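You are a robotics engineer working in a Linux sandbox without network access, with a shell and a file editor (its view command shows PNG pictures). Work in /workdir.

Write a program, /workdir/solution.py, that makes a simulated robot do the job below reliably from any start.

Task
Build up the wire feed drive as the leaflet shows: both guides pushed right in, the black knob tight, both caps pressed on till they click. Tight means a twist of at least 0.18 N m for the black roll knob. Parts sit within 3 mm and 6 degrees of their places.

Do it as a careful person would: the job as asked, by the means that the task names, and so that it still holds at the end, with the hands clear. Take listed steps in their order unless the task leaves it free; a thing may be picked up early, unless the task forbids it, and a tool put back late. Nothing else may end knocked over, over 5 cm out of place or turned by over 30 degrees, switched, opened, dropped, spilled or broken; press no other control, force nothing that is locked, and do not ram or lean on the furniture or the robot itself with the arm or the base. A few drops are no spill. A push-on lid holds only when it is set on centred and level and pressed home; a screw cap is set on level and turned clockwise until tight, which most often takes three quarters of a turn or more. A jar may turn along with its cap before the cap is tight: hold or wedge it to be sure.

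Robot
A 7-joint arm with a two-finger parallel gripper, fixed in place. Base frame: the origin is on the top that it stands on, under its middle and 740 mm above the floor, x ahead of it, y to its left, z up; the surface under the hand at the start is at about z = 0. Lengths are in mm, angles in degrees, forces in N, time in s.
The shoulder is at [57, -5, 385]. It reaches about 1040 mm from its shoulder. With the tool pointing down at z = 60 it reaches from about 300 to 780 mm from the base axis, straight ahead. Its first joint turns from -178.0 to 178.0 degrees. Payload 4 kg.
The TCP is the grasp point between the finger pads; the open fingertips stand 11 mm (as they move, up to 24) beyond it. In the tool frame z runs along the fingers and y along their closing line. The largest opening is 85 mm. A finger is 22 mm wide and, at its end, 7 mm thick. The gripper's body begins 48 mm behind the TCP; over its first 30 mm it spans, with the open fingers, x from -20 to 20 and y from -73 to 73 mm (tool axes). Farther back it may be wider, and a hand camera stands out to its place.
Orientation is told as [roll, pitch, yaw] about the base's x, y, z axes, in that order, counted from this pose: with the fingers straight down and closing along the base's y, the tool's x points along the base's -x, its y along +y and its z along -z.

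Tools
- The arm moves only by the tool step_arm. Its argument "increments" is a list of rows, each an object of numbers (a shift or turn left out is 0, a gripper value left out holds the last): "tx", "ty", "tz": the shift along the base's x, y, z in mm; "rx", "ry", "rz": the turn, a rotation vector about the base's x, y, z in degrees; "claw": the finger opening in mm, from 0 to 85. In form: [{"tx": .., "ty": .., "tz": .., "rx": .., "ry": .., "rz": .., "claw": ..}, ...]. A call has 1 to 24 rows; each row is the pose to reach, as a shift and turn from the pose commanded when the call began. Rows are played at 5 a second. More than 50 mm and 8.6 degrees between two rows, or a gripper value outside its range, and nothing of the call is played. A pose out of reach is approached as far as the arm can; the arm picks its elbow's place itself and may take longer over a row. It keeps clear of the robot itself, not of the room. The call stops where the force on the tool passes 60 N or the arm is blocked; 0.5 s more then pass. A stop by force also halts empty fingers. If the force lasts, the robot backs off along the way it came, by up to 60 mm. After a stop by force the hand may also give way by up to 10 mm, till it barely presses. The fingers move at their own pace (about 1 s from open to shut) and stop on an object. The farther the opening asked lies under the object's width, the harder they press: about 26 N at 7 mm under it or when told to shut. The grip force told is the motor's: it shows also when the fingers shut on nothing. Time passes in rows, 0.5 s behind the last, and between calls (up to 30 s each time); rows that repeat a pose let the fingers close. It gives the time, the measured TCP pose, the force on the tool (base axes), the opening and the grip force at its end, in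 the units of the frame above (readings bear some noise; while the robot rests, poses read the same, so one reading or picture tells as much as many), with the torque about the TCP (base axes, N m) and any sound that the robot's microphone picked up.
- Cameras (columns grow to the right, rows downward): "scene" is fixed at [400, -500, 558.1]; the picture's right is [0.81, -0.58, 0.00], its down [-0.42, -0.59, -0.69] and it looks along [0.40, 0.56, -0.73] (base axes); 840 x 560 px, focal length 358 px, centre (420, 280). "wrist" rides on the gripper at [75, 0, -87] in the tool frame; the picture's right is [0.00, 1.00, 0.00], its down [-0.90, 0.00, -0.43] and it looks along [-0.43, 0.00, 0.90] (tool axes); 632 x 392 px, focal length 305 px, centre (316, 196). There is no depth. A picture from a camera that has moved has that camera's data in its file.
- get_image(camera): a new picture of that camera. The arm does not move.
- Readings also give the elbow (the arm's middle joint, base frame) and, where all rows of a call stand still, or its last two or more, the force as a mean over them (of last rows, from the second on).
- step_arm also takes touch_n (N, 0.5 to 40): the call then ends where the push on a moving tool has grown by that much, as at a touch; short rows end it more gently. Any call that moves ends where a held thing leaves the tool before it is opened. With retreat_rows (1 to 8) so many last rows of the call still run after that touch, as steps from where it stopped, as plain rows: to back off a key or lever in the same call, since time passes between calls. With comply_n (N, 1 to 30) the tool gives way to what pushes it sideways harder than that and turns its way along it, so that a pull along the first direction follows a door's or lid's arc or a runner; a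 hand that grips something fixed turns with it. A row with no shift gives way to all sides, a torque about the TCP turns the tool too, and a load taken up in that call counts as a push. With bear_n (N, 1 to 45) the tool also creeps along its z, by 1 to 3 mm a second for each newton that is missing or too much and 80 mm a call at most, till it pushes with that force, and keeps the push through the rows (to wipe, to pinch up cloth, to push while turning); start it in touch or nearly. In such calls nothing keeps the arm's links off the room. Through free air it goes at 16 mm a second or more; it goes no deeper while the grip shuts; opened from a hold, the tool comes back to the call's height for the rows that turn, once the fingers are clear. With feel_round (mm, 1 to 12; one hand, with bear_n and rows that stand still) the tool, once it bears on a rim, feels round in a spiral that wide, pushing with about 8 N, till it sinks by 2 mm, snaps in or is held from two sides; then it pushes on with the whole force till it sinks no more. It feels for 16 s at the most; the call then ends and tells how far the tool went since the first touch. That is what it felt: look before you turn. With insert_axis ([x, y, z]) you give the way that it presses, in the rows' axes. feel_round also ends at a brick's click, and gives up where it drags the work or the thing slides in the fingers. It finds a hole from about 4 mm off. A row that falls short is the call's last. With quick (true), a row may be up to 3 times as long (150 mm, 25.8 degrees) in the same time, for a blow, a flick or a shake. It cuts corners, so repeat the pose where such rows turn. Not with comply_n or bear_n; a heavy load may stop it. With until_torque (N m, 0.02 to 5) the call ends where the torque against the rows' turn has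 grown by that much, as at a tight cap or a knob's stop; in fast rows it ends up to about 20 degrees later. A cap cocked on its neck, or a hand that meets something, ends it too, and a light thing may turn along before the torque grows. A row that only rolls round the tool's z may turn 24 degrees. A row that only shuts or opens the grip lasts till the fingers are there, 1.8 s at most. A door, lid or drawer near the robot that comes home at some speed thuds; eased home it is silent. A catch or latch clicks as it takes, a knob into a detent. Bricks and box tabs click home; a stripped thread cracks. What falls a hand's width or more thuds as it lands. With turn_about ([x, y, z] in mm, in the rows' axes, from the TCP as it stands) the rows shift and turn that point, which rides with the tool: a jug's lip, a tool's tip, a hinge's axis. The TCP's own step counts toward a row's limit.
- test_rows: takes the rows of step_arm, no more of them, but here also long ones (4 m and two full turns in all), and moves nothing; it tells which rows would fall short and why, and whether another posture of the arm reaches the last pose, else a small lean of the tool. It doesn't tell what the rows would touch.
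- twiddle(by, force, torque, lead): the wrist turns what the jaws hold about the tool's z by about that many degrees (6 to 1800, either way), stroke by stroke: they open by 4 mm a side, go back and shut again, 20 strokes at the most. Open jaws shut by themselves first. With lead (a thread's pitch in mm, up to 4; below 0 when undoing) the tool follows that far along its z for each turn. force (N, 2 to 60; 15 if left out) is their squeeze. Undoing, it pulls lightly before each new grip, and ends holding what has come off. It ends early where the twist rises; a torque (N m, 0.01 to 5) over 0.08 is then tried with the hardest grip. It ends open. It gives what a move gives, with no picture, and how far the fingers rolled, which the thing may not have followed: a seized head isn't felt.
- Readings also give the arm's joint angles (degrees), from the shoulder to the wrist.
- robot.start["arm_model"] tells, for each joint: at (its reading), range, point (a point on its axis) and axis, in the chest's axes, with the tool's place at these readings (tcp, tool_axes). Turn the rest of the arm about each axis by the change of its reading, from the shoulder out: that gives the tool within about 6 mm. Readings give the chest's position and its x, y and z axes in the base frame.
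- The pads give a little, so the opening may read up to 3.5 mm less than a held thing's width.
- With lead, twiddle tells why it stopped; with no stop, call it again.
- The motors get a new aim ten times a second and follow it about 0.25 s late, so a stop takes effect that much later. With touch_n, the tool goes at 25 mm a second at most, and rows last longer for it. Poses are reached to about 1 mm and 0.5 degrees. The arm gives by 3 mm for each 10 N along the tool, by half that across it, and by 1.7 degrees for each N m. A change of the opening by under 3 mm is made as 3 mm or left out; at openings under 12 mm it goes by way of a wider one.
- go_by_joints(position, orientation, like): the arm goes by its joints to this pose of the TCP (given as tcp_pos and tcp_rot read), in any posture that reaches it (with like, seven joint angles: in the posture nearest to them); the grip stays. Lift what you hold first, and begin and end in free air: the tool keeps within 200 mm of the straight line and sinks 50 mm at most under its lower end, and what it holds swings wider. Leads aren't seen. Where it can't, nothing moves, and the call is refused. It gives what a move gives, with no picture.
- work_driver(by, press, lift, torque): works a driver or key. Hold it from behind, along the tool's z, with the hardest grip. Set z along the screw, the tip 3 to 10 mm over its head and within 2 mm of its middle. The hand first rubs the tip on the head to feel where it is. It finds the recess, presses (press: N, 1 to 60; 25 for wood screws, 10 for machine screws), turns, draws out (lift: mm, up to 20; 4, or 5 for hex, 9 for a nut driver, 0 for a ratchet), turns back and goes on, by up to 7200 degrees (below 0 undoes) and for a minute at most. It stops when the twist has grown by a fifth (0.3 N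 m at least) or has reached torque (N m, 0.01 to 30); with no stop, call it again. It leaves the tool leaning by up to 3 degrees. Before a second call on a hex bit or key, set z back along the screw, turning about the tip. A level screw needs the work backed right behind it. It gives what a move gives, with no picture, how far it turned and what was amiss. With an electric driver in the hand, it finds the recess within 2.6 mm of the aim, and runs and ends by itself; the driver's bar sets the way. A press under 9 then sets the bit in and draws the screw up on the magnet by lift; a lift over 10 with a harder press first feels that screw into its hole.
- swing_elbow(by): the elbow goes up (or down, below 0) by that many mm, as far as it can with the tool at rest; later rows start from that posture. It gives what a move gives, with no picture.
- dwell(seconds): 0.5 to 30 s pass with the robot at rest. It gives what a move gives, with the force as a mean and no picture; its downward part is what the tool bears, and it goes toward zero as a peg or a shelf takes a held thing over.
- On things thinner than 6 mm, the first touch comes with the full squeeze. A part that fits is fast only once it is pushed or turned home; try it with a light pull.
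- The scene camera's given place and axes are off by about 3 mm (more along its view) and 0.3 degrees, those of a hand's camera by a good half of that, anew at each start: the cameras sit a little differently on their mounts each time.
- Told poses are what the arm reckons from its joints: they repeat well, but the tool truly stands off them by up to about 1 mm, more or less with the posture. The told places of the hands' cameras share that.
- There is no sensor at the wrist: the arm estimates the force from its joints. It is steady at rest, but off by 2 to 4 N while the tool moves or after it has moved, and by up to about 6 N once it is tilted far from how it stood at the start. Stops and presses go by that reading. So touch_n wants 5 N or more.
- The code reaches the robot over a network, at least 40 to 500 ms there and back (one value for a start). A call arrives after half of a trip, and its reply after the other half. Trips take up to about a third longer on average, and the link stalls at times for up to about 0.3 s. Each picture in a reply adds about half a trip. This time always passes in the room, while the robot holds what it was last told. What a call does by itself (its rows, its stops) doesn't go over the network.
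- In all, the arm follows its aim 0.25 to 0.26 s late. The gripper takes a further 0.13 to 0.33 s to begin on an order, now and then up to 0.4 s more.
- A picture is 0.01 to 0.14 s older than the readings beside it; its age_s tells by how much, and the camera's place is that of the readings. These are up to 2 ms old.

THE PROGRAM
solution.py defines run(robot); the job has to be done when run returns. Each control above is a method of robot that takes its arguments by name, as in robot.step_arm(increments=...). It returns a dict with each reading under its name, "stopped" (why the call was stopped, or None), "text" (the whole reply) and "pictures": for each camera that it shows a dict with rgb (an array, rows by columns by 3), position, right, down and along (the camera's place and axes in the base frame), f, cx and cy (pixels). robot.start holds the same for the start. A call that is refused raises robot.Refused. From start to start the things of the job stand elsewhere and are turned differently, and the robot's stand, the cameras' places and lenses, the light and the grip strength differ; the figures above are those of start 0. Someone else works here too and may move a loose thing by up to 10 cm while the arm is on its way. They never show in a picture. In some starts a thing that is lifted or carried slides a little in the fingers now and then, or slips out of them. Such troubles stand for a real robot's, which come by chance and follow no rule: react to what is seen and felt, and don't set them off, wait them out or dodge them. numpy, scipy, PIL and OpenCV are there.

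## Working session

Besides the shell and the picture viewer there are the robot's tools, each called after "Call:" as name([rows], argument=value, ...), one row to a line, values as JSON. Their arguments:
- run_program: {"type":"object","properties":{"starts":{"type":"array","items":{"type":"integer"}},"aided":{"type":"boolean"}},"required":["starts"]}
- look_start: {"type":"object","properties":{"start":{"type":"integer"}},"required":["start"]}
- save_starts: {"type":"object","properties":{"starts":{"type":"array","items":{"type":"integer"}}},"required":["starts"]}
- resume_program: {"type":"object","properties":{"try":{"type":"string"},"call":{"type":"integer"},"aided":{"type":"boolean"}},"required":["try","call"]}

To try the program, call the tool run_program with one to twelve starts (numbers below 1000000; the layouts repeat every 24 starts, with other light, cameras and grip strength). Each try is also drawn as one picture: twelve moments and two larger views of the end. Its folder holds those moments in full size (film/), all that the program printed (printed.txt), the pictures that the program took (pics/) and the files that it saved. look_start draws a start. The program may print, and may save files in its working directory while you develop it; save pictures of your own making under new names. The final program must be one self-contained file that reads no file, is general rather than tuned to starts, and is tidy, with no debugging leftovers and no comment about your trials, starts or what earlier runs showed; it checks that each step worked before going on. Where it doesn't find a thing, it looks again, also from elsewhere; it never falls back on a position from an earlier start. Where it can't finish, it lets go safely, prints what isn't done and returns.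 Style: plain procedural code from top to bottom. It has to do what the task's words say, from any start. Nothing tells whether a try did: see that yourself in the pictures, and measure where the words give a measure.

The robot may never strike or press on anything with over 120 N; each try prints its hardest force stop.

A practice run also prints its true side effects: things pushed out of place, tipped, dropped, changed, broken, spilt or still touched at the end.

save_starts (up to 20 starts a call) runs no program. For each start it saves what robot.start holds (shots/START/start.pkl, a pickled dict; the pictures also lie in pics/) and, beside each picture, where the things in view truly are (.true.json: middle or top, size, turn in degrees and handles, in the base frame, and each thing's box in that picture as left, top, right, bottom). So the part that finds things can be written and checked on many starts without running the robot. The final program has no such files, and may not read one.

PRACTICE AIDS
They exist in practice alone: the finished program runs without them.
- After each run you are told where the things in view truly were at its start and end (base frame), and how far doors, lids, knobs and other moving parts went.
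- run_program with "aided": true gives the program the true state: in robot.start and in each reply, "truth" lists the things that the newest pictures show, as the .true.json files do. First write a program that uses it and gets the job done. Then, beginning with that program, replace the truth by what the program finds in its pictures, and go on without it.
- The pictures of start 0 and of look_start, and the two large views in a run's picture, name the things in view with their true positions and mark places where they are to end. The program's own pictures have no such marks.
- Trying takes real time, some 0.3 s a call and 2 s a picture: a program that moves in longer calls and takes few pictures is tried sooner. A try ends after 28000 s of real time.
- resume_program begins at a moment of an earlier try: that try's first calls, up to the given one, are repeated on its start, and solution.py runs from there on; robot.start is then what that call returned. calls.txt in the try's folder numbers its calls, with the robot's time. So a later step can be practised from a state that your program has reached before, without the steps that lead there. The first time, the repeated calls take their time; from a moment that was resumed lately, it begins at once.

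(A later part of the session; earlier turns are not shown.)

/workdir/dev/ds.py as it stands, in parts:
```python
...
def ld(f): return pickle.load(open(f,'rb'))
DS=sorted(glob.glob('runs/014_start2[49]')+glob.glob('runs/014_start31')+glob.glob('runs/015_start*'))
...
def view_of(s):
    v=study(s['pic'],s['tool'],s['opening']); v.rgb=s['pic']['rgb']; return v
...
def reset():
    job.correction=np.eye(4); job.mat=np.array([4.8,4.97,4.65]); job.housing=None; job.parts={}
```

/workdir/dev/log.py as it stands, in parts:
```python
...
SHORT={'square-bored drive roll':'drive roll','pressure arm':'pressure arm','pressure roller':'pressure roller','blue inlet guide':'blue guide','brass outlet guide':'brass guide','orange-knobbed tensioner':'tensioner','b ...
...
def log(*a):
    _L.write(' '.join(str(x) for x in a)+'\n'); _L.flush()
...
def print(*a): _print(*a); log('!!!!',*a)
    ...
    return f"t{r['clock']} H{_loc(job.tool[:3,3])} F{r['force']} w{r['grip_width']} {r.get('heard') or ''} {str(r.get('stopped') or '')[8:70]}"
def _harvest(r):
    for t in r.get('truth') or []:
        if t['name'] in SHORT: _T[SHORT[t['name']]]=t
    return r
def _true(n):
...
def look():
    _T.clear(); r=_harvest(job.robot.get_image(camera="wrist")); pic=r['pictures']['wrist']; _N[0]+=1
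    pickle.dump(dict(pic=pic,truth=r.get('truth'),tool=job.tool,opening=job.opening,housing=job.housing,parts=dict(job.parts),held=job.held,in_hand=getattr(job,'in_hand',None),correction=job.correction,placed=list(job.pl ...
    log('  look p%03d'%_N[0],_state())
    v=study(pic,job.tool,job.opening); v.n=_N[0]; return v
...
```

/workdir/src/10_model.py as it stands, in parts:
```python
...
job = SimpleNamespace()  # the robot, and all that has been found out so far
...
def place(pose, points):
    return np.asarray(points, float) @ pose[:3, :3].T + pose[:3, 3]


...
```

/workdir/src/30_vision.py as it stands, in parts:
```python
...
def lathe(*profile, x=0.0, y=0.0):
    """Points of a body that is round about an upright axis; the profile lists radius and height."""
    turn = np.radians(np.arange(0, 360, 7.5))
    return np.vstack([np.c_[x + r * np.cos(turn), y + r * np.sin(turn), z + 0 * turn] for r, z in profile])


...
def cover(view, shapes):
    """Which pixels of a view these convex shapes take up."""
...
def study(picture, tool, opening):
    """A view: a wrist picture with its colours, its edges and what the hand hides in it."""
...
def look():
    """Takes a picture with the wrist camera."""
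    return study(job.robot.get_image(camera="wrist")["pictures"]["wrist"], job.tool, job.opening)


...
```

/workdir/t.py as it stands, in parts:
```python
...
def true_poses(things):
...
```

```bash
cd /workdir && cat src/50_find.py src/60_job.py
```

```text
# ---------------------------------------------------------------- finding things

TABLE = (-400, 330), (-340, 170)  # where parts can lie, in the housing's frame
SURVEY = [(-130, 40), (130, 40), (130, -130), (-170, -130), (-170, -280), (130, -280),
          (270, -40), (0, -160), (-310, -200), (-300, 50), (0, 70), (240, 110)]
# A place that two looks fit goes to the earlier, more telling one.
RANKING = ["tensioner", "pressure arm", "blue guide", "brass guide", "drive roll", "pressure roller",
           "red cap", "yellow cap", "black knob"]


def sweep_for_housing():
    """Looks over the table from high up until the housing's two labels show."""
    move(shift(z=max(0, 345 - job.tool[2, 3])) @ job.tool)
    first = bearing(job.tool[:3, 3])
    move(shift(*FIRST_AXIS, 345) @ spin(z=first) @ shift(430) @ spin(z=-first) @ DOWN)
    for radius, angles in ((430, (-45, -10, 25, 60)), (520, (-62, -28, 8, 42, 77))):
        for angle in sorted(angles, key=lambda each: abs(each - first)):
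            side = 90 if job.reply["joint angles"][6] < 0 else 270
            travel(shift(*FIRST_AXIS, 345) @ spin(z=angle) @ shift(radius) @ spin(z=side) @ DOWN)
            view = look()
            area = np.eye(4), (-200, 900), (-800, 800)
            for score, pose in candidates(view, LABELS, np.eye(4), range(0, 360, 5), area, view.hand, "plain"):
                found = fit([view], LABELS, pose, (6, 6, 0, 0, 0, 5))
                if score > 0.5 and convincing(found, 0.9):
                    return found.pose
    raise RuntimeError("the housing is nowhere to be seen")


def find_housing():
    job.housing = sweep_for_housing()
    job.leaflets = [job.housing @ shift(x, y) @ spin(x=-27) for x, y in ((535, 90), (-130, 55), (130, 55))]
    views = []
    for turns in ((180, 270, 0, 90), (135, 225, 315, 45)):
        poses = [job.housing @ shift(z=height) @ spin(z=turn) @ DOWN @ shift(-30)
                 for turn, height in zip(turns, (190, 190, 150, 150))]
        poses = sorted((pose for pose in poses if posture(pose) is not None), key=lambda pose: posture(pose)[6],
                       reverse=job.reply["joint angles"][6] > 0)
        for pose in poses:
            travel(pose)
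            views.append(look())
        if calibrate(views):
            return
    raise RuntimeError("the housing's labels can't be measured")


def find_leaflet():
    """Places the leaflet by the line along which it hides the mat; without one, the wide guess stays."""
    xs, ys = np.arange(-400, 325, 4.0), np.arange(40, 160, 2.0)
    masks = [(view, fixtures(view)) for view in job.survey]
    best = 25, None
    for turn in range(-12, 13):
        frame = job.housing @ spin(z=turn)
        grid = place(frame, np.stack(np.meshgrid(xs, ys, [0]), axis=-1)[:, :, 0])
        votes = 0
        for view, hidden in masks:
            mat, other = (sample((mask & ~hidden).astype(np.float32), project(view, grid))
                          for mask in (view.colours["mat"], ~view.colours["mat"]))
            votes = votes + mat[:-2] * (other[2:] - mat[2:])
        totals = cv2.boxFilter(np.clip(votes, -1, 1), -1, (105, 1), normalize=False, borderType=cv2.BORDER_CONSTANT)
        row, column = np.unravel_index(np.argmax(totals), totals.shape)
        if totals.max() > best[0]:
            best = totals.max(), frame @ shift(xs[column], ys[row + 1] - 2) @ spin(x=-27)
    if best[1] is not None:
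        job.leaflets[1:] = [best[1]]


def convincing(found, seen):
    return found.seen > seen and found.edges > 0.58 and found.colour > 0.55


def examine(view, name, pose, span, turn=6):
    """Fits a part that lies about at this pose."""
    turn = 0 if SEAT_TURNS[name][1] == 15 else turn
    return fit([view], LOOKS[name], pose, (span, span, 0, 0, 0, turn), on_table=pose[2, 3] < 17)


def sightings(view, name):
    """The places at which a view shows something like this part."""
    symmetry = SEAT_TURNS[name][1]
    turns = range(0, 360, 6) if symmetry == 360 else [0]
    rough = candidates(view, LOOKS[name], shift(z=7.5 * (name in RACK)), turns, (job.housing, *TABLE), fixtures(view))
    poses = [pose for score, pose in rough if score > 0.6 * rough[0][0]]
    if name in RACK:
        poses.append(job.housing @ RACK[name])
    fits = [examine(view, name, pose, 5, 45 if symmetry == 90 else 6) for pose in poses]
    return [found for found in fits if convincing(found, 0.5)]


def assign(seen):
    """Gives each part sought its best sighting that no other part accounts for."""
    for name in seen:
        job.parts.pop(name, None)
    for name in (name for name in RANKING if name in seen):
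        for found in sorted(seen[name], key=lambda each: -each.edges * each.colour * each.seen):
            middle = place(found.pose, LOOKS[name][0][1].mean(0))[None]
            if all(distance(place(inv(pose), middle), SOLIDS[other])[0] > 3 for other, pose in job.parts.items()):
                job.parts[name] = found.pose
                break


def look_at(target, reach, **options):
    """A view of a point, or None if the camera can't be brought there."""
    pose = view_pose(target, reach, **options)
    if pose is None:
        return None
    travel(pose)
    return look()


def survey():
    """Looks the table over until the leaflet and all the parts are found."""
    seen = {name: [] for name in SEATS}
    for count, spot in enumerate(SURVEY):
        view = look_at(place(job.housing, [*spot, 0]), 330)
        if view is None:
            continue
        job.survey.append(view)
        for name, found in seen.items():
            if name == "black knob" or not any(each.seen > 0.95 and each.edges > 0.72 for each in found):
                found += sightings(view, name)
        assign(seen)
        if count >= 3 and len(job.parts) == len(SEATS):
            break
    find_leaflet()


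def search(name):
    """Looks for a part that isn't where it was: first around that place, then everywhere."""
    spots = [(place(job.housing, [*spot, 0]), 330, 180) for spot in SURVEY]
    if name in job.lost:
        spots[:0] = [(job.lost[name] * [1, 1, 0], reach, turn) for reach, turn in ((280, 180), (330, 0))]
    for target, reach, turn in spots:
        view = look_at(target, reach, turns=turn + np.array([0, 45, -45, 90, -90, 180]))
        if view is not None:
            assign({name: sightings(view, name)})
            if name in job.parts:
                return
    raise RuntimeError("it is nowhere to be seen")


# ---------------------------------------------------------------- taking a part

def step_back():
    """Draws the hand up and away from whatever is near it."""
    if job.tool[2, 3] < 150:
        move(job.aim @ shift(z=-HOVER))


def take(name):
    """Picks a part up from where it was last seen; False if it has to be planned anew."""
    grip = choose_grip(name, job.parts[name])
    if grip is None or grip.room < -1:
        raise RuntimeError("the fingers can't get at it")
    pose = job.parts[name] @ grip.pose
    travel(pose @ shift(z=-HOVER), pose)
    set_claw(grip.opening)
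    view = look()
    found = examine(view, name, job.parts[name], 7)
    if found.seen < 0.3:
        view = look_at(job.parts[name][:3, 3], 220) or view
        found = examine(view, name, job.parts[name], 7)
        travel(pose @ shift(z=-HOVER), pose)
    if not convincing(found, 0.25):
        job.lost[name] = job.parts[name][:3, 3]
        assign({name: sightings(view, name)})
        return False
    job.parts[name] = found.pose
    pose = found.pose @ grip.pose
    if hand_clearance(pose, grip.opening, name) < min(grip.room, 2) - 1:
        return False
    move(pose @ shift(z=-35))
    move(pose, step=4, touch_n=8)
    miss = place(inv(job.tool), pose[:3, 3])
    if miss[2] > 2.5:
        step_back()
        raise RuntimeError("the fingers met something on their way down")
    set_claw(0)
    if abs(job.opening - grip.width) > 2.5:
        set_claw(grip.opening)
        step_back()
        raise RuntimeError("the fingers didn't close on it")
    job.held, job.grip, job.in_hand = name, grip, shift(miss[0], 0, miss[2]) @ inv(grip.pose)
    del job.parts[name]
    move(job.aim @ shift(z=-20), step=10)
    move(shift(z=15) @ job.aim)
    return True


def let_go(pose, gap):
    """Opens the fingers by a gap on each side; the part then has this pose."""
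    name, job.held = job.held, None
    job.parts[name] = pose
    set_claw(job.opening + 2 * gap)


def set_down():
    """Leaves the held part at a free spot of the mat."""
    spot = free_spot(job.held)
    pose = spot @ inv(job.in_hand)
    travel(shift(z=30) @ pose, pose)
    move(shift(z=-3) @ pose, step=3, touch_n=6)
    let_go(spot, 7)
    step_back()


def fetch(name):
    """Ends with the part in the hand, held as its seat needs it."""
    for _ in range(6):
        if name not in job.parts:
            search(name)
        if take(name):
            if job.grip.fits:
                return
            set_down()
    raise RuntimeError("no grip on it suits its seat")


# ---------------------------------------------------------------- fitting a part

LEAD_IN = {"drive roll": 24, "black knob": 12, "pressure arm": 33, "red cap": 9, "pressure roller": 22,
           "yellow cap": 9, "tensioner": 19}  # the height over its seat at which a part meets its pin
STANDS_PROUD = {"black knob": 7.5, "red cap": 4.5, "yellow cap": 4.5}  # until it is screwed or pressed home
ON_AXLE = ("pressure roller", "yellow cap")
HEAD, CAP = 24, 16  # the length of a guide's head and the height of a cap


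def seat_of(name):
    if name in ON_AXLE:
        return job.housing @ SEATS["pressure arm"] @ spin(z=job.arm_turn) @ inv(SEATS["pressure arm"]) @ SEATS[name]
    return job.housing @ SEATS[name]


def take_bearings(view):
    """Refines the housing's pose, and the turn of its arm, as they show from where the hand now is."""
    found = fit([view], LABELS, job.housing, (1.5, 1.5, 1, 0, 0, 0))
    if convincing(found, 0.45):
        job.housing = found.pose
    if "pressure arm" in job.placed:
        seat = seat_of("pressure arm")
        found = fit([view], LOOKS["pressure arm"], seat @ spin(z=job.arm_turn), (0, 0, 0, 0, 0, 6), frame=seat)
        if found.seen > 0.4 and found.edges > 0.35:
            job.arm_turn = heading(inv(seat) @ found.pose)


def check_grip(view):
    """Makes sure that the held part still is where it was taken."""
    name = job.held
    frame = job.tool @ job.in_hand
    frame[:3, :3] = job.tool[:3, :3]
    found = fit([view], LOOKS[name], job.tool @ job.in_hand, (4, 0.6, 0, 0, 0, 3 * (name == "pressure arm")), frame)
    slid = abs(place(inv(frame), found.pose[:3, 3])[0])
    if found.edges < 0.3 or slid > 1.2:
        raise RuntimeError("it slid in the fingers")
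    if name == "pressure arm":
        job.in_hand = job.in_hand @ spin(z=heading(inv(job.tool @ job.in_hand) @ found.pose))


def bring(name, offset):
    """Carries the held part to an offset from its seat, looks, and gives the tool's pose at the seat."""
    turns, symmetry = SEAT_TURNS[name]
    for turn in (turn - job.grip.turn for turn in turns if wrap(turn - job.grip.turn, symmetry) == 0):
        pose = seat_of(name) @ spin(z=turn) @ inv(job.in_hand)
        waiting = seat_of(name) @ offset @ spin(z=turn) @ inv(job.in_hand)
        if posture(waiting, pose) is not None:
            travel(waiting, pose)
            view = look()
            check_grip(view)
            take_bearings(view)
            return seat_of(name) @ spin(z=turn) @ inv(job.in_hand)
    raise RuntimeError("its seat is out of reach")


def put_on_pin(name):
    pose = bring(name, shift(z=HOVER))
    enough = STANDS_PROUD.get(name, 1.2)
    move(shift(z=LEAD_IN[name] + 12) @ pose)
    aside = np.zeros(3)
    for attempt in range(3):
        move(shift(*aside) @ shift(z=LEAD_IN[name] + 2.5) @ pose, step=2.5, touch_n=8)
        aside[:2] += 0.6 * (pose[:2, 3] - job.tool[:2, 3])
        move(shift(*aside) @ shift(z=-2) @ pose, step=2.5, touch_n=8)
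        if job.tool[2, 3] - pose[2, 3] > enough and attempt:
            move(job.aim, bear_n=11, feel_round=2.5, rest=2)
        if job.tool[2, 3] - pose[2, 3] < enough:
            let_go(seat_of(name), 2.5)
            return step_back()
        move(shift(*aside) @ shift(z=LEAD_IN[name] + 8) @ pose, step=4)
    raise RuntimeError("it won't go onto its pin")


def put_in_bore(name):
    pose = bring(name, shift(-42, 0, 45))
    way = seat_of(name)[:3, 0]
    move(shift(*-42 * way) @ shift(z=12) @ pose)
    move(shift(*-42 * way) @ pose, step=3, touch_n=8)
    aside = 0.6 * (pose[:3, 3] - 42 * way - job.tool[:3, 3])
    move(shift(*aside - 24 * way) @ pose, step=2.5, touch_n=7)
    left = (pose[:3, 3] - job.tool[:3, 3]) @ way
    if left > 33.5:
        move(shift(*-45 * way) @ pose, step=5)
        raise RuntimeError("its tip missed the bore")
    press(way, 24, left)
    let_go(seat_of(name), 2)
    step_back()


def sighted(name, view):
    """Fits a part that should be at its seat, free to stand proud of it; tells the fit and how proud."""
    seat = seat_of(name) @ spin(z=job.arm_turn * (name == "pressure arm"))
    if name in RACK:
        found = fit([view], LOOKS[name], seat @ shift(-12), (16, 0.7, 0, 0, 0, 0))
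        return found, -place(inv(seat), found.pose[:3, 3])[0]
    turn = 0 if SEAT_TURNS[name][1] == 15 else 4
    found = fit([view], LOOKS[name], seat @ shift(z=4), (0.5, 0.5, 7, 0, 0, turn), frame=seat)
    return found, place(inv(seat), found.pose[:3, 3])[2]


def push_guide(name, proud):
    """Pushes a guide right in with the shut fingers against its head."""
    seat = seat_of(name)
    way = seat[:3, 0]
    pose = seat @ shift(-HEAD - 11, 0, fingertip(0) - 5) @ spin(z=job.grip.turn) @ DOWN
    behind = shift(*-(proud + 7) * way) @ pose
    set_claw(0)
    travel(shift(z=45) @ behind, pose)
    move(behind, step=5, touch_n=8)
    move(shift(*2 * way) @ pose, step=2.5, touch_n=6)
    for force in (30, 42, 52):
        left = (pose[:3, 3] - job.tool[:3, 3]) @ way
        left -= press(way, force, left + 2.5)
        if left < 0.8:
            break
    move(shift(*-5 * way) @ job.aim)
    step_back()
    if left > 1.5:
        raise RuntimeError("it won't go right in")


def press_cap(name, proud):
    """Presses on a cap with the shut fingers till it clicks."""
    pose = seat_of(name) @ shift(z=CAP + fingertip(0)) @ spin(z=90) @ DOWN
    set_claw(0)
    travel(shift(z=proud + 12) @ pose, pose)
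    move(shift(z=-2) @ pose, step=2.5, touch_n=6)
    press(np.array([0, 0, -1.0]), 52, job.tool[2, 3] - pose[2, 3] + 2.5)
    step_back()
    if not job.clicked:
        raise RuntimeError("it didn't click")


def tighten_knob(proud):
    """Turns the knob clockwise until the twist shows that it is tight."""
    x, y, tip, width, _ = HANDLES["black knob"][0]
    pose = seat_of("black knob") @ shift(z=proud + tip + fingertip(width))
    pose[:3, :3] = job.aim[:3, :3]
    set_claw(width + 10)
    move(shift(z=25) @ pose)
    move(pose, step=3, touch_n=8)
    for _ in range(6):
        reply = note(job.robot.twiddle(by=1800, torque=0.35, lead=1.0))
        if "twist" in str(reply["stopped"]):
            break
    job.aim = job.tool
    step_back()
    if "twist" not in str(reply["stopped"]):
        raise RuntimeError("it doesn't get tight")


def straighten_arm():
    """Closes the fingers on the arm's fork where that belongs, which swings the arm into line."""
    for _ in range(3):
        if -0.8 < job.arm_turn < 0.45:
            return
        poses = [seat_of("pressure arm") @ spin(z=-0.15) @ shift(127, 0, 30 + fingertip(16)) @ spin(z=turn) @ DOWN
                 for turn in (180, 0)]
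        pose = max(poses, key=lambda each: posture(shift(z=HOVER) @ each, each) is not None)
        opening = 28 + 4.5 * abs(job.arm_turn)
        set_claw(opening)
        travel(shift(z=HOVER) @ pose, pose)
        move(pose, step=4, touch_n=8)
        set_claw(0)
        set_claw(opening)
        step_back()
        take_bearings(look())


def mount(name):
    """One step of the leaflet: the part is fetched, put in its place, made fast and looked over."""
    if name not in job.placed:
        if "pressure arm" in job.placed and name != "red cap":
            straighten_arm()
        fetch(name)
        job.clicked = False
        put_in_bore(name) if name in RACK else put_on_pin(name)
        job.placed.append(name)
    view = look()
    take_bearings(view)
    found, proud = sighted(name, view)
    if name in RACK:
        push_guide(name, max(proud, 0))
    elif name == "black knob":
        tighten_knob(proud)
    elif name.endswith("cap"):
        press_cap(name, proud)
    job.clicked = False
    if name in RACK or name in STANDS_PROUD:
        found, proud = sighted(name, look())


def run(robot):
    job.robot, job.arm_model, job.chest = robot, robot.start["arm_model"], robot.start["chest position"]
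    job.housing, job.leaflets, job.survey, job.parts, job.lost, job.placed = None, [], [], {}, {}, []
    job.held, job.clicked, job.arm_turn = None, False, 0.0
    job.correction, job.mat = np.eye(4), np.array([4.8, 4.97, 4.65])
    note(robot.start)
    job.aim = job.tool
    job.camera = inv(job.tool) @ camera_pose(robot.start["pictures"]["wrist"])
    done = []
    try:
        find_housing()
        survey()
        for name in SEATS:
            for attempt in range(5):
                try:
                    mount(name)
                    done.append(name)
                    break
                except RuntimeError as trouble:
                    print(f"{name}: {trouble}")
                    if job.held:
                        step_back()
                        set_down()
            else:
                raise RuntimeError(f"the {name} could not be fitted")
    except RuntimeError as trouble:
        print(f"Stopped: {trouble}. Not done: {', '.join(name for name in SEATS if name not in done)}.")
```

```bash
cd /workdir && cat dev/log.py dev/ds.py dev/aid.py build.sh mk.sh pk.py
```

```text
# ---- dev logging
import pickle, time, os
np.set_printoptions(suppress=True, linewidth=200)
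SHORT={'square-bored drive roll':'drive roll','pressure arm':'pressure arm','pressure roller':'pressure roller','blue inlet guide':'blue guide','brass outlet guide':'brass guide','orange-knobbed tensioner':'tensioner','black roll knob':'black knob','red pivot cap':'red cap','yellow axle cap':'yellow cap'}
_L=open('log.txt','w'); _N=[0]; _T={}
def log(*a):
    _L.write(' '.join(str(x) for x in a)+'\n'); _L.flush()
_print=print
def print(*a): _print(*a); log('!!!!',*a)
def _loc(p): return place(inv(job.housing),p).round(1).tolist() if job.housing is not None else np.round(p,1).tolist()
def _state():
    r=job.reply
    return f"t{r['clock']} H{_loc(job.tool[:3,3])} F{r['force']} w{r['grip_width']} {r.get('heard') or ''} {str(r.get('stopped') or '')[8:70]}"
_note=note
def note(r):
    for t in r.get('truth') or []:
        if t['name'] in SHORT: _T[SHORT[t['name']]]=t
    return _note(r)
def _true(n):
    t=_T.get(n)
    return '' if t is None else f"TRUE {_loc(np.array(t['centre'],float))} tool{place(inv(job.tool),t['centre']).round(1).tolist()} yaw{wrap(t['yaw']-heading(job.housing)):.0f} tilt{t['tilt']}"
def look():
    _T.clear(); r=note(job.robot.get_image(camera="wrist")); pic=r['pictures']['wrist']; _N[0]+=1
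    pickle.dump(dict(pic=pic,truth=r.get('truth'),tool=job.tool,opening=job.opening,housing=job.housing,parts=dict(job.parts),held=job.held,in_hand=getattr(job,'in_hand',None),correction=job.correction,placed=list(job.placed),arm_turn=job.arm_turn,leaflets=job.leaflets),open('p%03d.pkl'%_N[0],'wb'))
    log('  look p%03d'%_N[0],_state())
    v=study(pic,job.tool,job.opening); v.n=_N[0]; return v
_move=move
def move(pose,claw=None,step=40,rest=1,**o):
    try: return _move(pose,claw,step,rest,**o)
    finally:
        if o or step<10 or job.reply.get('stopped'): log('    move',o,'to',_loc(pose[:3,3]),_state())
def _fs(f): return f"seen{f.seen:.2f} edges{f.edges:.2f} col{f.colour:.2f}"
def _wrap(fn,show=None):
    def w(*a,**k):
        t=time.process_time(); r=fn(*a,**k)
        if show: show(r,*a,**k)
        return r
    return w
def _enter(fn):
    def w(*a,**k):
        log(fn.__name__.upper(),*[x if isinstance(x,str) else round(x,1) for x in a if isinstance(x,(str,float))],'t%.0f cpu%.0f'%(job.reply['clock'],time.process_time())); return fn(*a,**k)
    return w
for _f in 'find_housing survey search take set_down put_on_pin put_in_bore push_guide press_cap tighten_knob straighten_arm mount'.split(): globals()[_f]=_enter(globals()[_f])
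calibrate=_wrap(calibrate,lambda r,v:log('  cal',r,job.correction[:3,3].round(2),job.housing[:2,3].round(2),round(heading(job.housing),2)))
find_leaflet=_wrap(find_leaflet,lambda r:log('  leaflets',[(_loc(l[:3,3]),round(heading(inv(job.housing)@l))) for l in job.leaflets[1:]],'parts',{n:_loc(p[:3,3])[:2] for n,p in job.parts.items()}))
choose_grip=_wrap(choose_grip,lambda g,n,p,fitting_only=False:None if fitting_only else log('  grip',None if g is None else f"fits={g.fits} turn{g.turn} w{g.width} tilt{np.degrees(np.arccos(-(p@g.pose)[2,2])):.0f} room{g.room:.1f} open{g.opening}",'at',_loc(p[:3,3])))
examine=_wrap(examine,lambda f,v,n,p,span,turn=6:log('  examine',n,_fs(f),'moved',(inv(p)@f.pose)[:2,3].round(1),_true(n)) if span==7 else None)
sighted=_wrap(sighted,lambda r,n,v:log('  SIGHTED',n,_fs(r[0]),'proud %.1f'%r[1],'yaw %.1f'%heading(inv(seat_of(n))@r[0].pose),_true(n)))
_fit=fit
def fit(views,shapes,pose,leeway,frame=None,on_table=False):
    f=_fit(views,shapes,pose,leeway,frame,on_table)
    import sys; who=sys._getframe(1).f_code.co_name
    if who=='check_grip':
        E=inv(frame)@f.pose@inv(pose)@frame; log('  INHAND',job.held,_fs(f),E[:3,3].round(2),turn_between(np.eye(4),E).round(1),_true(job.held))
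    if who=='take_bearings':
        E=inv(pose)@f.pose; log('  bearings',len(shapes),_fs(f),E[:3,3].round(2),'turn %.2f'%(heading(E)+(job.arm_turn if len(shapes)>2 else 0)))
    return f
_run=run
def run(robot):
    try: _run(robot)
    finally: log('END t%.0f cpu%.0f'%(job.reply['clock'],time.process_time()))
import pickle,glob,sys,time,types,os
from PIL import Image
def ld(f): return pickle.load(open(f,'rb'))
DS=sorted(glob.glob('runs/014_start2[49]')+glob.glob('runs/014_start31')+glob.glob('runs/015_start*')+glob.glob('runs/016_start*'))
def tile(ims,cols,out):
    h=max(i.shape[0] for i in ims)+2;w=max(i.shape[1] for i in ims)+2
    M=np.zeros((h*((len(ims)+cols-1)//cols),w*cols,3),np.uint8)
    for k,i in enumerate(ims):
        if i.ndim==2: i=np.dstack([np.clip(i*255,0,255)]*3)
        M[(k//cols)*h:(k//cols)*h+i.shape[0],(k%cols)*w:(k%cols)*w+i.shape[1]]=i
    Image.fromarray(M).save(out)
def view_of(s):
    v=study(s['pic'],s['tool'],s['opening']); v.rgb=s['pic']['rgb']; return v
def draw(v,shapes,pose,zoom=4,half=60,col=(255,0,255),at=None):
    spots,_=outline(v,shapes,pose); px=project(v,place(pose,spots)); c=(px.min(0)+px.max(0))/2 if at is None else project(v,at)
    M=np.array([[zoom,0,(half-c[0])*zoom],[0,zoom,(half-c[1])*zoom]],float)
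    im=cv2.warpAffine(v.rgb,M,(int(2*half*zoom),int(2*half*zoom)),flags=cv2.INTER_CUBIC)
    for p in px@M[:,:2].T+M[:,2]: cv2.circle(im,tuple(np.rint(p).astype(int).tolist()),0 if zoom<3 else 1,col,-1)
    return im
def reset():
    job.correction=np.eye(4); job.mat=np.array([4.8,4.97,4.65]); job.housing=None; job.parts={}
import pickle, time
SHORT={'square-bored drive roll':'drive roll','pressure arm':'pressure arm','pressure roller':'pressure roller','blue inlet guide':'blue guide','brass outlet guide':'brass guide','orange-knobbed tensioner':'tensioner','black roll knob':'black knob','red pivot cap':'red cap','yellow axle cap':'yellow cap'}
def true_poses(things):
    out={}
    for t in things or []:
        n=SHORT.get(t['name'])
        if not n: continue
        c=np.array(t['centre'],float); P=shift(*c)@spin(z=t['yaw'])
        h=t['size'][2]/2
        if n=='pressure arm': P=P@shift(-64.5,7.3,-19.5)
        elif n=='tensioner': P=P@spin(z=90)@shift(-53.3,0,-10)
        elif n=='blue guide': P=P@spin(z=90)@shift(-6,0,0)
        elif n=='brass guide': P=P@spin(z=90)@shift(-6,0,0)
        else: P=P@shift(z=-h)
        out[n]=P
    return out
def brief(tag=''):
    r=job.reply
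    loc=place(inv(job.housing),job.tool[:3,3]).round(1) if job.housing is not None else ''
    print(f"{tag:14s} t{r['clock']} H{loc} F{r['force']} M{r['moment']} w{r['grip_width']}/{r['grip_force']} q{np.round(r['joint angles']).astype(int).tolist()} stop={str(r['stopped'])[:60]}", {k:v for k,v in r.items() if k not in ('stopped','text','clock','tcp_pos','tcp_rot','force','moment','grip_width','grip_force','joint angles','elbow','chest position','chest axes','truth','pictures','taken','mean force',"joints allow a turn about the tool's z of") and not k.startswith('stopped')} or '')
def snap(name):
    r=job.robot.get_image(camera='wrist'); pic=r['pictures']['wrist']
    pickle.dump(dict(pic=pic,truth=r.get('truth'),tool=job.tool,opening=job.opening,housing=job.housing,parts=dict(job.parts),held=job.held,in_hand=job.in_hand),open(name+'.pkl','wb'))
    return r
def begin(robot):
    job.robot=robot; job.housing=None; job.parts={}; job.held=None; job.in_hand=None; job.leaflet_foot=45
    note(robot.start); job.aim=job.tool
np.set_printoptions(suppress=True,linewidth=200)
def begin(robot):
    job.robot=robot; job.housing=None; job.parts={}; job.held=None; job.in_hand=None; job.leaflets=[]
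    job.arm_model=robot.start['arm_model']; job.chest=robot.start['chest position']
    note(robot.start); job.aim=job.tool
    p=robot.start['pictures']['wrist']; C=shift(*p['position']); C[:3,:3]=Rotation.from_matrix(np.array([p['right'],p['down'],p['along']]).T).as_matrix()
    job.camera=inv(job.tool)@C
def true_leaflets(things):
    out=[]
    for t in things or []:
        if 'leaflet' in t['name']:
            out.append(shift(t['centre'][0],t['centre'][1],0)@spin(z=t['yaw'])@shift(y=-t['size'][1]/2)@spin(x=-27))
    return out
def true_housing(parts):
    b,c=parts['blue guide'],parts['brass guide']
    H=spin(z=heading(b)); H[:3,3]=(b[:3,3]+c[:3,3])/2; H=H@shift(-206,20,0); H[2,3]=0; return H
#!/bin/bash
# build.sh [dev files]  -> solution.py
cat src/[1-9]*.py "$@" > solution.py; python -c "import ast;ast.parse(open('solution.py').read())"; wc -l solution.py
#!/bin/bash
# usage: mk.sh devfile...  -> runs offline
cat src/[1-9]*.py dev/aid.py dev/ds.py "$@" > t_$$.py && OMP_NUM_THREADS=1 OPENBLAS_NUM_THREADS=1 python t_$$.py; rm t_$$.py
import sys,pickle,numpy as np
from PIL import Image
def load(f): return pickle.load(open(f,'rb'))
if __name__=='__main__':
    cols=int(sys.argv[1]);sc=float(sys.argv[2]);out=sys.argv[3]
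    ims=[Image.fromarray(load(f)['pic']['rgb']) for f in sys.argv[4:]]
    ims=[i.resize((int(i.width*sc),int(i.height*sc)),Image.LANCZOS) for i in ims]
    w,h=ims[0].size
    M=Image.new('RGB',(w*cols,h*((len(ims)+cols-1)//cols)))
    for k,i in enumerate(ims): M.paste(i,((k%cols)*w,(k//cols)*h))
    M.save(out)
```

```bash
cd /workdir && python - <<'E'
import re
p='src/30_vision.py'; s=open(p).read()
s=s.replace('''    picture = note(job.robot.get_image(camera="wrist"))["pictures"]["wrist"]
    return study(picture, job.tool, job.opening)''','''    return study(job.robot.get_image(camera="wrist")["pictures"]["wrist"], job.tool, job.opening)''')
open(p,'w').write(s)
p='dev/log.py'; s=open(p).read()
s=s.replace('''_note=note
def note(r):
    for t in r.get('truth') or []:
        if t['name'] in SHORT: _T[SHORT[t['name']]]=t
    return _note(r)''','''def _harvest(r):
    for t in r.get('truth') or []:
        if t['name'] in SHORT: _T[SHORT[t['name']]]=t
    return r''').replace('r=note(job.robot.get_image(camera="wrist"))','r=_harvest(job.robot.get_image(camera="wrist"))')
open(p,'w').write(s)
p='dev/ds.py'; s=open(p).read()
s=s.replace("+glob.glob('runs/016_start*')","")
open(p,'w').write(s)
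E
./build.sh dev/log.py
```

```text
1229 solution.py
```

Call:
run_program(starts=[25], aided=true)

```text
start 25: the program ran to its end; ended at 538 s after 172 calls; force stops 0; side effects: none; picture: runs/017_start25/film.png
truly, at the start (base frame, mm): square-bored drive roll middle [817.0, -197.0, 6.0], turned 43.0 degrees; pressure arm middle [611.0, -54.0, 20.0], turned -174.0 degrees; pressure roller middle [371.0, -156.0, 6.0], turned 84.0 degrees; blue inlet guide middle [313.0, -305.0, 18.0], turned 90.0 degrees; brass outlet guide middle [317.0, -245.0, 18.0], turned -90.0 degrees; orange-knobbed tensioner middle [797.0, -311.0, 10.0], turned -121.0 degrees; black roll knob middle [687.0, -257.0, 12.0], turned -48.0 degrees; red pivot cap middle [299.0, -167.0, 8.0], turned -169.0 degrees; yellow axle cap middle [442.0, -111.0, 8.0], turned 24.0 degrees; feed drive leaflet middle [610.0, -489.0, 133.0], turned 179.0 degrees
truly, at the end (base frame, mm): square-bored drive roll middle [520.0, -275.0, 78.0], turned -90.0 degrees; pressure arm middle [611.0, -54.0, 20.0], turned -174.0 degrees; pressure roller middle [383.0, -177.0, 6.0], turned 82.0 degrees; blue inlet guide middle [313.0, -305.0, 18.0], turned 90.0 degrees; brass outlet guide middle [317.0, -245.0, 18.0], turned -90.0 degrees; orange-knobbed tensioner middle [797.0, -311.0, 10.0], turned -121.0 degrees; black roll knob middle [687.0, -257.0, 12.0], turned -48.0 degrees; red pivot cap middle [299.0, -167.0, 8.0], turned -169.0 degrees; yellow axle cap middle [442.0, -111.0, 8.0], turned 24.0 degrees; red tray middle [130.0, -250.0, 12.0], turned 180.0 degrees; cream swirl ring middle [90.0, -155.0, 8.0], turned -180.0 degrees; copper torch nozzle middle [25.0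, -155.0, 13.0], turned -180.0 degrees; feed drive leaflet middle [610.0, -489.0, 133.0], turned 179.0 degrees
truly, parts that move: light switch rocker turns from -7 (shut) to 7 (open) degrees: 7 at the start, 7 to 7 on the way, 7 at the end
black knob: the fingers didn't close on it
black knob: the fingers didn't close on it
black knob: no grip on it suits its seat
black knob: no grip on it suits its seat
black knob: no grip on it suits its seat
Stopped: the black knob could not be fitted. Not done: black knob, blue guide, brass guide, pressure arm, red cap, pressure roller, yellow cap, tensioner.
```

```bash
cd /workdir && cut -c1-220 runs/017_start25/log.txt | head -90
```

```text
FIND_HOUSING t0 cpu1
  look p001 t6.7 H[483.1, -74.9, 345.3] F[-1.5, -1.1, 0.4] w85.2  
  look p002 t10.4 H[363.3, -304.0, 344.8] F[-0.5, 1.3, 0.9] w85.2  
  look p003 t15.5 H[-30.0, -0.6, 189.4] F[-2.0, 0.8, 0.8] w85.2  
  look p004 t21.9 H[0.2, -30.0, 190.1] F[-0.2, 0.3, 0.1] w85.2  
  look p005 t28.6 H[29.4, 0.0, 149.6] F[-1.8, 0.5, 0.7] w85.2  
  look p006 t35.2 H[-0.0, 30.3, 149.9] F[-1.9, 0.2, 0.9] w85.2  
  cal True [-0.31  1.93 -2.49] [ 517.79 -295.7 ] -179.79
SURVEY t35 cpu2
  look p007 t48.2 H[-129.4, 9.5, 217.9] F[-0.5, 2.0, -0.6] w85.2  
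  look p008 t54.0 H[130.9, 9.8, 218.5] F[0.5, 0.6, -1.7] w85.2  
  look p009 t58.3 H[131.0, -161.5, 218.6] F[-0.8, -0.9, 0.0] w85.2  
  look p010 t64.8 H[-169.5, -160.2, 217.6] F[-2.1, -1.0, -0.4] w85.2  
  look p011 t68.8 H[-169.3, -310.9, 218.5] F[-0.5, -0.3, -1.9] w85.2  
  look p012 t74.5 H[130.1, -310.5, 218.3] F[0.3, 0.9, -2.3] w85.2  
  look p013 t92.0 H[269.9, -9.2, 217.9] F[-1.4, 0.7, 0.6] w85.2  
  look p014 t108.4 H[0.9, -190.1, 218.7] F[-1.3, 0.2, -1.9] w85.2  
  leaflets [([-94.3, 97.7, 0.0], -1)] parts {'tensioner': [-230.5, -9.0], 'pressure arm': [-155.9, -238.5], 'blue guide': [202.2, 9.6], 'brass guide': [210.0, -48.9], 'drive roll': [-296.7, -95.8], 'pressure roller': [14
MOUNT drive roll t108 cpu11
TAKE drive roll t108 cpu11
  grip fits=False turn165 w40 tilt15 room31.9 open54 at [-296.7, -95.8, 0.0]
  look p015 t118.5 H[-285.4, -91.4, 78.6] F[-1.4, 1.2, 1.1] w54.3  
  examine drive roll seen1.00 edges0.77 col0.95 moved [-1.1  0.5] TRUE [-299.6, -97.6, 6.0] tool[3.7, 0.1, 74.1] yaw-137 tilt0
    move {'touch_n': 8} to [-299.6, -97.0, 25.9] t124.0 H[-299.8, -96.8, 26.0] F[-1.9, 0.4, 2.1] w54.3  
SET_DOWN t130 cpu14
    move {'touch_n': 6} to [-20.9, -118.2, 23.0] t153.0 H[-20.8, -118.1, 26.4] F[-1.3, 1.0, -0.1] w39.9  in row 12: the force on the tool changed by as much as was ask
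TAKE drive roll t157 cpu15
  grip fits=True turn120 w40 tilt0 room22.7 open54 at [-20.0, -120.0, 0.0]
  look p016 t162.2 H[-20.2, -120.0, 79.2] F[-1.5, -0.2, 0.0] w54.0  
  examine drive roll seen1.00 edges0.76 col0.95 moved [-1.4  0.9] TRUE [-21.6, -119.6, 6.0] tool[0.0, 1.3, 73.2] yaw133 tilt0
    move {'touch_n': 8} to [-20.3, -118.4, 23.8] t167.5 H[-20.2, -118.1, 23.8] F[-1.3, -0.4, 1.3] w54.0  
PUT_ON_PIN drive roll t173 cpu16
  look p017 t178.5 H[0.4, -20.8, 150.4] F[-2.6, 0.0, 0.1] w39.9  
  INHAND drive roll seen0.83 edges0.84 col1.00 [-0.63  0.72  0.  ] [0. 0. 0.] TRUE [-2.3, -21.7, 133.0] tool[2.8, 0.6, 17.4] yaw90 tilt0
  bearings 2 seen1.00 edges0.59 col0.63 [-0.44 -0.15  0.29] turn -0.00
    move {'touch_n': 8} to [0.2, -20.4, 122.3] t182.9 H[0.7, -20.4, 122.2] F[-2.1, 0.1, -0.1] w39.9  
    move {'touch_n': 8} to [-0.1, -20.4, 93.8] t186.6 H[0.2, -20.2, 95.7] F[-1.9, 0.8, 4.0] w39.9  
  look p018 t190.5 H[-0.3, -19.9, 148.9] F[-0.3, 0.6, -0.7] w44.7  
  bearings 2 seen1.00 edges0.90 col0.99 [-0.    0.17 -0.44] turn -0.00
  SIGHTED drive roll seen1.00 edges0.76 col1.00 proud 1.3 yaw -2.1 TRUE [-1.8, -20.7, 78.1] tool[1.5, -0.0, 71.2] yaw90 tilt0
MOUNT black knob t190 cpu16
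TAKE black knob t190 cpu16
  grip fits=True turn30 w30 tilt0 room6.4 open44 at [149.3, -137.8, 0.1]
  look p019 t199.7 H[149.7, -137.7, 88.4] F[-1.7, 0.2, 1.0] w44.7  
  examine black knob seen1.00 edges0.61 col0.82 moved [-4.8 -4.1] TRUE [-168.9, -38.1, 12.1] tool[225.3, 246.2, 76.7] yaw132 tilt0
    move {'touch_n': 8} to [144.4, -141.9, 33.4] t204.9 H[144.6, -141.8, 33.2] F[-1.6, -0.1, 0.9] w44.7  
!!!! black knob: the fingers didn't close on it
MOUNT black knob t212 cpu17
TAKE black knob t212 cpu17
  grip fits=True turn30 w30 tilt0 room6.4 open44 at [144.4, -141.9, 0.1]
  look p020 t215.2 H[144.8, -142.3, 87.8] F[-2.0, 0.2, -0.4] w43.5  
  examine black knob seen1.00 edges0.59 col0.81 moved [-3.   4.9] TRUE [-168.9, -38.1, 12.1] tool[218.7, 247.6, 76.6] yaw132 tilt0
    move {'touch_n': 8} to [141.4, -137.0, 33.4] t220.5 H[142.0, -136.8, 33.2] F[-0.8, 0.5, 1.3] w43.5  
!!!! black knob: the fingers didn't close on it
MOUNT black knob t228 cpu18
TAKE black knob t228 cpu18
  grip fits=True turn0 w30 tilt0 room6.0 open44 at [141.4, -137.0, 0.1]
  look p021 t232.4 H[141.3, -137.3, 88.2] F[-2.0, -0.8, 0.2] w44.1  
  examine black knob seen1.00 edges0.18 col0.54 moved [-4.9  8.5] TRUE [-168.9, -38.1, 12.1] tool[310.1, 99.6, 76.3] yaw132 tilt0
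SEARCH black knob t232 cpu19
  look p022 t243.1 H[142.0, -167.6, 168.8] F[-2.4, 0.9, -2.6] w44.1  
TAKE black knob t243 cpu19
  grip fits=True turn300 w30 tilt0 room9.3 open44 at [137.7, -118.5, 0.0]
  look p023 t253.4 H[137.2, -118.8, 88.4] F[-3.1, 0.4, -0.7] w44.1  
  examine black knob seen1.00 edges0.52 col0.81 moved [-3.7  4.9] TRUE [-168.9, -38.1, 12.1] tool[222.8, -225.0, 75.9] yaw132 tilt0
SEARCH black knob t253 cpu21
  look p024 t261.0 H[138.3, -148.7, 168.4] F[-1.3, -0.2, -2.3] w44.1  
TAKE black knob t261 cpu21
  grip fits=True turn300 w30 tilt0 room9.7 open44 at [137.5, -117.7, 0.0]
  look p025 t271.1 H[137.4, -118.0, 88.4] F[-2.0, -0.1, 0.4] w44.1  
  examine black knob seen1.00 edges0.52 col0.80 moved [-3.7  4.1] TRUE [-168.9, -38.1, 12.1] tool[222.5, -225.5, 75.5] yaw132 tilt0
SEARCH black knob t271 cpu22
  look p026 t279.0 H[138.6, -148.1, 168.5] F[-1.7, -1.0, -3.5] w44.1  
TAKE black knob t279 cpu22
  grip fits=True turn300 w30 tilt0 room9.7 open44 at [137.7, -117.7, 0.0]
  look p027 t289.2 H[137.4, -117.9, 88.5] F[-2.1, 1.5, -1.1] w44.1  
  examine black knob seen1.00 edges0.51 col0.80 moved [-3.6  4.6] TRUE [-168.9, -38.1, 12.1] tool[221.7, -225.9, 76.4] yaw132 tilt0
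SEARCH black knob t289 cpu23
  look p028 t296.9 H[138.0, -148.0, 168.3] F[-2.5, 0.0, -2.7] w44.1  
TAKE black knob t297 cpu24
  grip fits=True turn300 w30 tilt0 room9.7 open44 at [137.5, -117.8, 0.0]
  look p029 t306.9 H[137.7, -118.2, 88.1] F[-1.6, 1.1, 0.3] w44.1  
  examine black knob seen1.00 edges0.51 col0.80 moved [-3.6  4.7] TRUE [-168.9, -38.1, 12.1] tool[222.1, -225.9, 76.4] yaw132 tilt0
SEARCH black knob t307 cpu25
  look p030 t314.5 H[138.5, -148.1, 168.1] F[-0.8, 0.7, -2.3] w44.1  
TAKE black knob t314 cpu25
  grip fits=True turn300 w30 tilt0 room9.7 open44 at [137.4, -117.7, 0.0]
  look p031 t324.5 H[137.5, -117.4, 88.7] F[-1.2, 0.1, -0.4] w44.1  
  examine black knob seen1.00 edges0.51 col0.80 moved [-3.6  4.4] TRUE [-168.9, -38.1, 12.1] tool[222.4, -225.2, 76.6] yaw132 tilt0
!!!! black knob: no grip on it suits its seat
```

```bash
cd /workdir && R=runs/017_start25; grep leaflets $R/log.txt; python pk.py 3 0.8 v/a.png $R/p007.pkl $R/p008.pkl $R/p009.pkl $R/p010.pkl $R/p014.pkl $R/p019.pkl
```

```text
  leaflets [([-94.3, 97.7, 0.0], -1)] parts {'tensioner': [-230.5, -9.0], 'pressure arm': [-155.9, -238.5], 'blue guide': [202.2, 9.6], 'brass guide': [210.0, -48.9], 'drive roll': [-296.7, -95.8], 'pressure roller': [149.6, -138.0], 'red cap': [221.2, -128.2], 'yellow cap': [78.1, -182.5], 'black knob': [148.8, -137.8]}
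```

View /workdir/v/a.png

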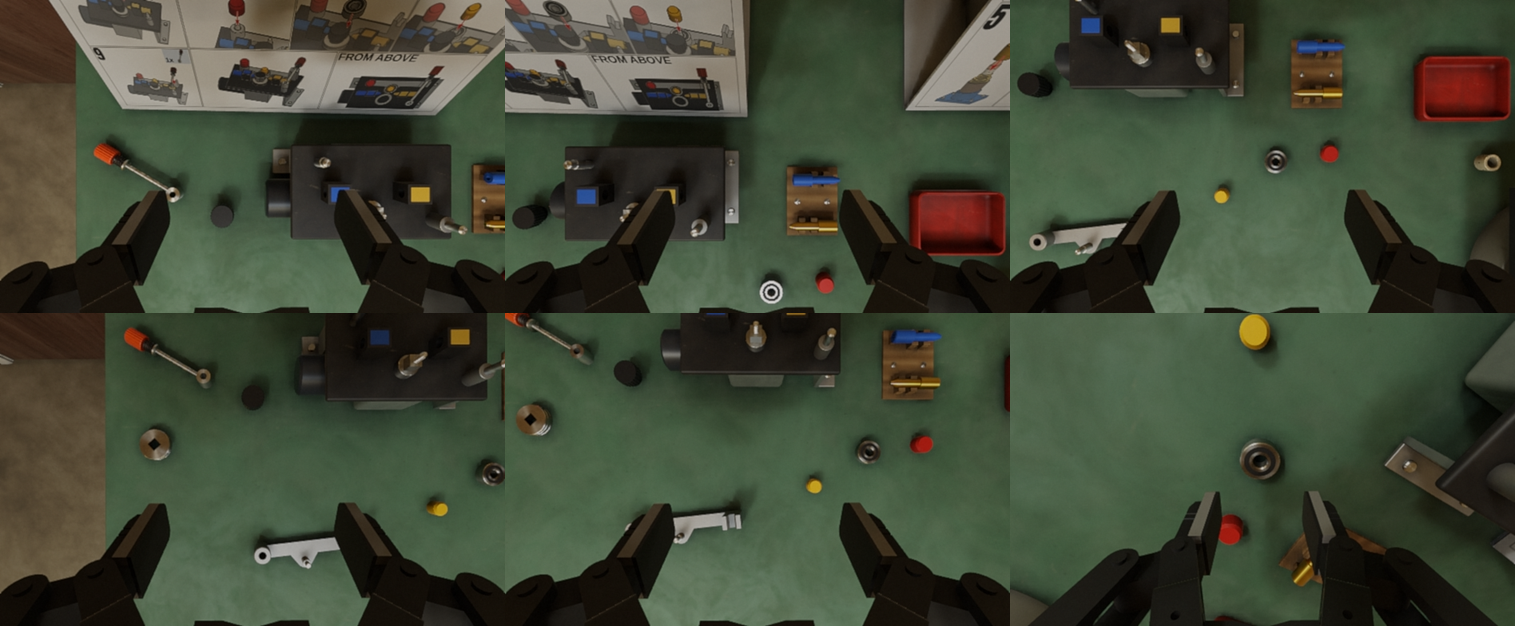

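```bash
cd /workdir && cat > dev/t9.py <<'E'
cal=ld('v/cal.pkl')
for d in DS:
    reset(); job.correction,job.housing=cal[d]
    out={}
    for f in sorted(glob.glob(d+'/survey*.pkl')+glob.glob(d+'/hover*.pkl')):
        s=ld(f); v=view_of(s); tp=true_poses(s['truth'])
        tone=np.log(cv2.GaussianBlur(v.rgb.astype(np.float32),(0,0),0.8)+10)-job.mat
        for n in ('black knob','pressure roller','drive roll'):
            if n in tp:
                m=cover(v,[place(tp[n],lathe((11,12 if n!='black knob' else 22)))])
                if m.sum()>50 and (m&v.hand).sum()==0:
                    t=tone[...,1][m]; out.setdefault(n,[]).append((np.percentile(t,50),np.percentile(t,90),t.std()))
    print(d[-7:],{n:(np.round(np.min(a,0),2).tolist(),np.round(np.max(a,0),2).tolist()) for n,a in out.items() if n!='drive roll'})
E
./mk.sh dev/t9.py
```

```text
start24 {'black knob': ([-0.9900000095367432, -0.9700000286102295, 0.019999999552965164], [-0.30000001192092896, -0.25999999046325684, 0.03999999910593033]), 'pressure roller': ([-0.8600000143051147, -0.30000001192092896, 0.3700000047683716], [-0.12999999523162842, 0.4399999976158142, 0.699999988079071])}
start29 {'black knob': ([-1.0800000429153442, -1.059999942779541, 0.019999999552965164], [-0.20000000298023224, -0.1599999964237213, 0.03999999910593033]), 'pressure roller': ([-0.7900000214576721, -0.30000001192092896, 0.23999999463558197], [-0.6000000238418579, 0.11999999731779099, 0.5199999809265137])}
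start31 {'black knob': ([-1.2999999523162842, -1.25, 0.029999999329447746], [-0.4099999964237213, -0.36000001430511475, 0.11999999731779099]), 'pressure roller': ([-0.8299999833106995, -0.27000001072883606, 0.3799999952316284], [0.14000000059604645, 0.5400000214576721, 0.5400000214576721])}
start25 {'black knob': ([-1.1399999856948853, -1.1100000143051147, 0.019999999552965164], [-0.38999998569488525, -0.3400000035762787, 0.11999999731779099]), 'pressure roller': ([-0.7300000190734863, -0.07000000029802322, 0.4399999976158142], [0.41999998688697815, 0.8399999737739563, 0.6399999856948853])}
start26 {'black knob': ([-1.0199999809265137, -1.0, 0.019999999552965164], [-0.8399999737739563, -0.7799999713897705, 0.03999999910593033]), 'pressure roller': ([-0.949999988079071, -0.4300000071525574, 0.38999998569488525], [0.12999999523162842, 0.7400000095367432, 0.6800000071525574])}
start27 {'pressure roller': ([-1.090000033378601, -0.4699999988079071, 0.38999998569488525], [-0.05000000074505806, 0.5400000214576721, 0.5899999737739563]), 'black knob': ([-1.0800000429153442, -1.0399999618530273, 0.019999999552965164], [0.09000000357627869, 0.11999999731779099, 0.029999999329447746])}
start30 {'black knob': ([-1.1299999952316284, -1.100000023841858, 0.029999999329447746], [-0.8299999833106995, -0.800000011920929, 0.03999999910593033]), 'pressure roller': ([-0.9399999976158142, -0.23999999463558197, 0.44999998807907104], [-0.7300000190734863, -0.20000000298023224, 0.5400000214576721])}
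start32 {'black knob': ([-1.0, -0.9700000286102295, 0.019999999552965164], [-0.05000000074505806, -0.009999999776482582, 0.05999999865889549]), 'pressure roller': ([-0.9300000071525574, -0.800000011920929, 0.11999999731779099], [-0.6399999856948853, 0.14000000059604645, 0.5899999737739563])}
start34 {'black knob': ([-1.0499999523162842, -1.0299999713897705, 0.019999999552965164], [-0.7799999713897705, -0.7599999904632568, 0.019999999552965164]), 'pressure roller': ([-0.8299999833106995, -0.20999999344348907, 0.41999998688697815], [-0.41999998688697815, 0.49000000953674316, 0.6299999952316284])}
start37 {'black knob': ([-0.9800000190734863, -0.9599999785423279, 0.009999999776482582], [-0.7900000214576721, -0.7200000286102295, 0.07999999821186066]), 'pressure roller': ([-0.9300000071525574, -0.44999998807907104, 0.3700000047683716], [-0.6600000262260437, 0.05999999865889549, 0.5899999737739563])}
start38 {'pressure roller': ([-1.2599999904632568, -0.5799999833106995, 0.5199999809265137], [-1.1200000047683716, -0.27000001072883606, 0.5699999928474426]), 'black knob': ([-1.2000000476837158, -1.159999966621399, 0.019999999552965164], [-0.23999999463558197, -0.20000000298023224, 0.029999999329447746])}
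```

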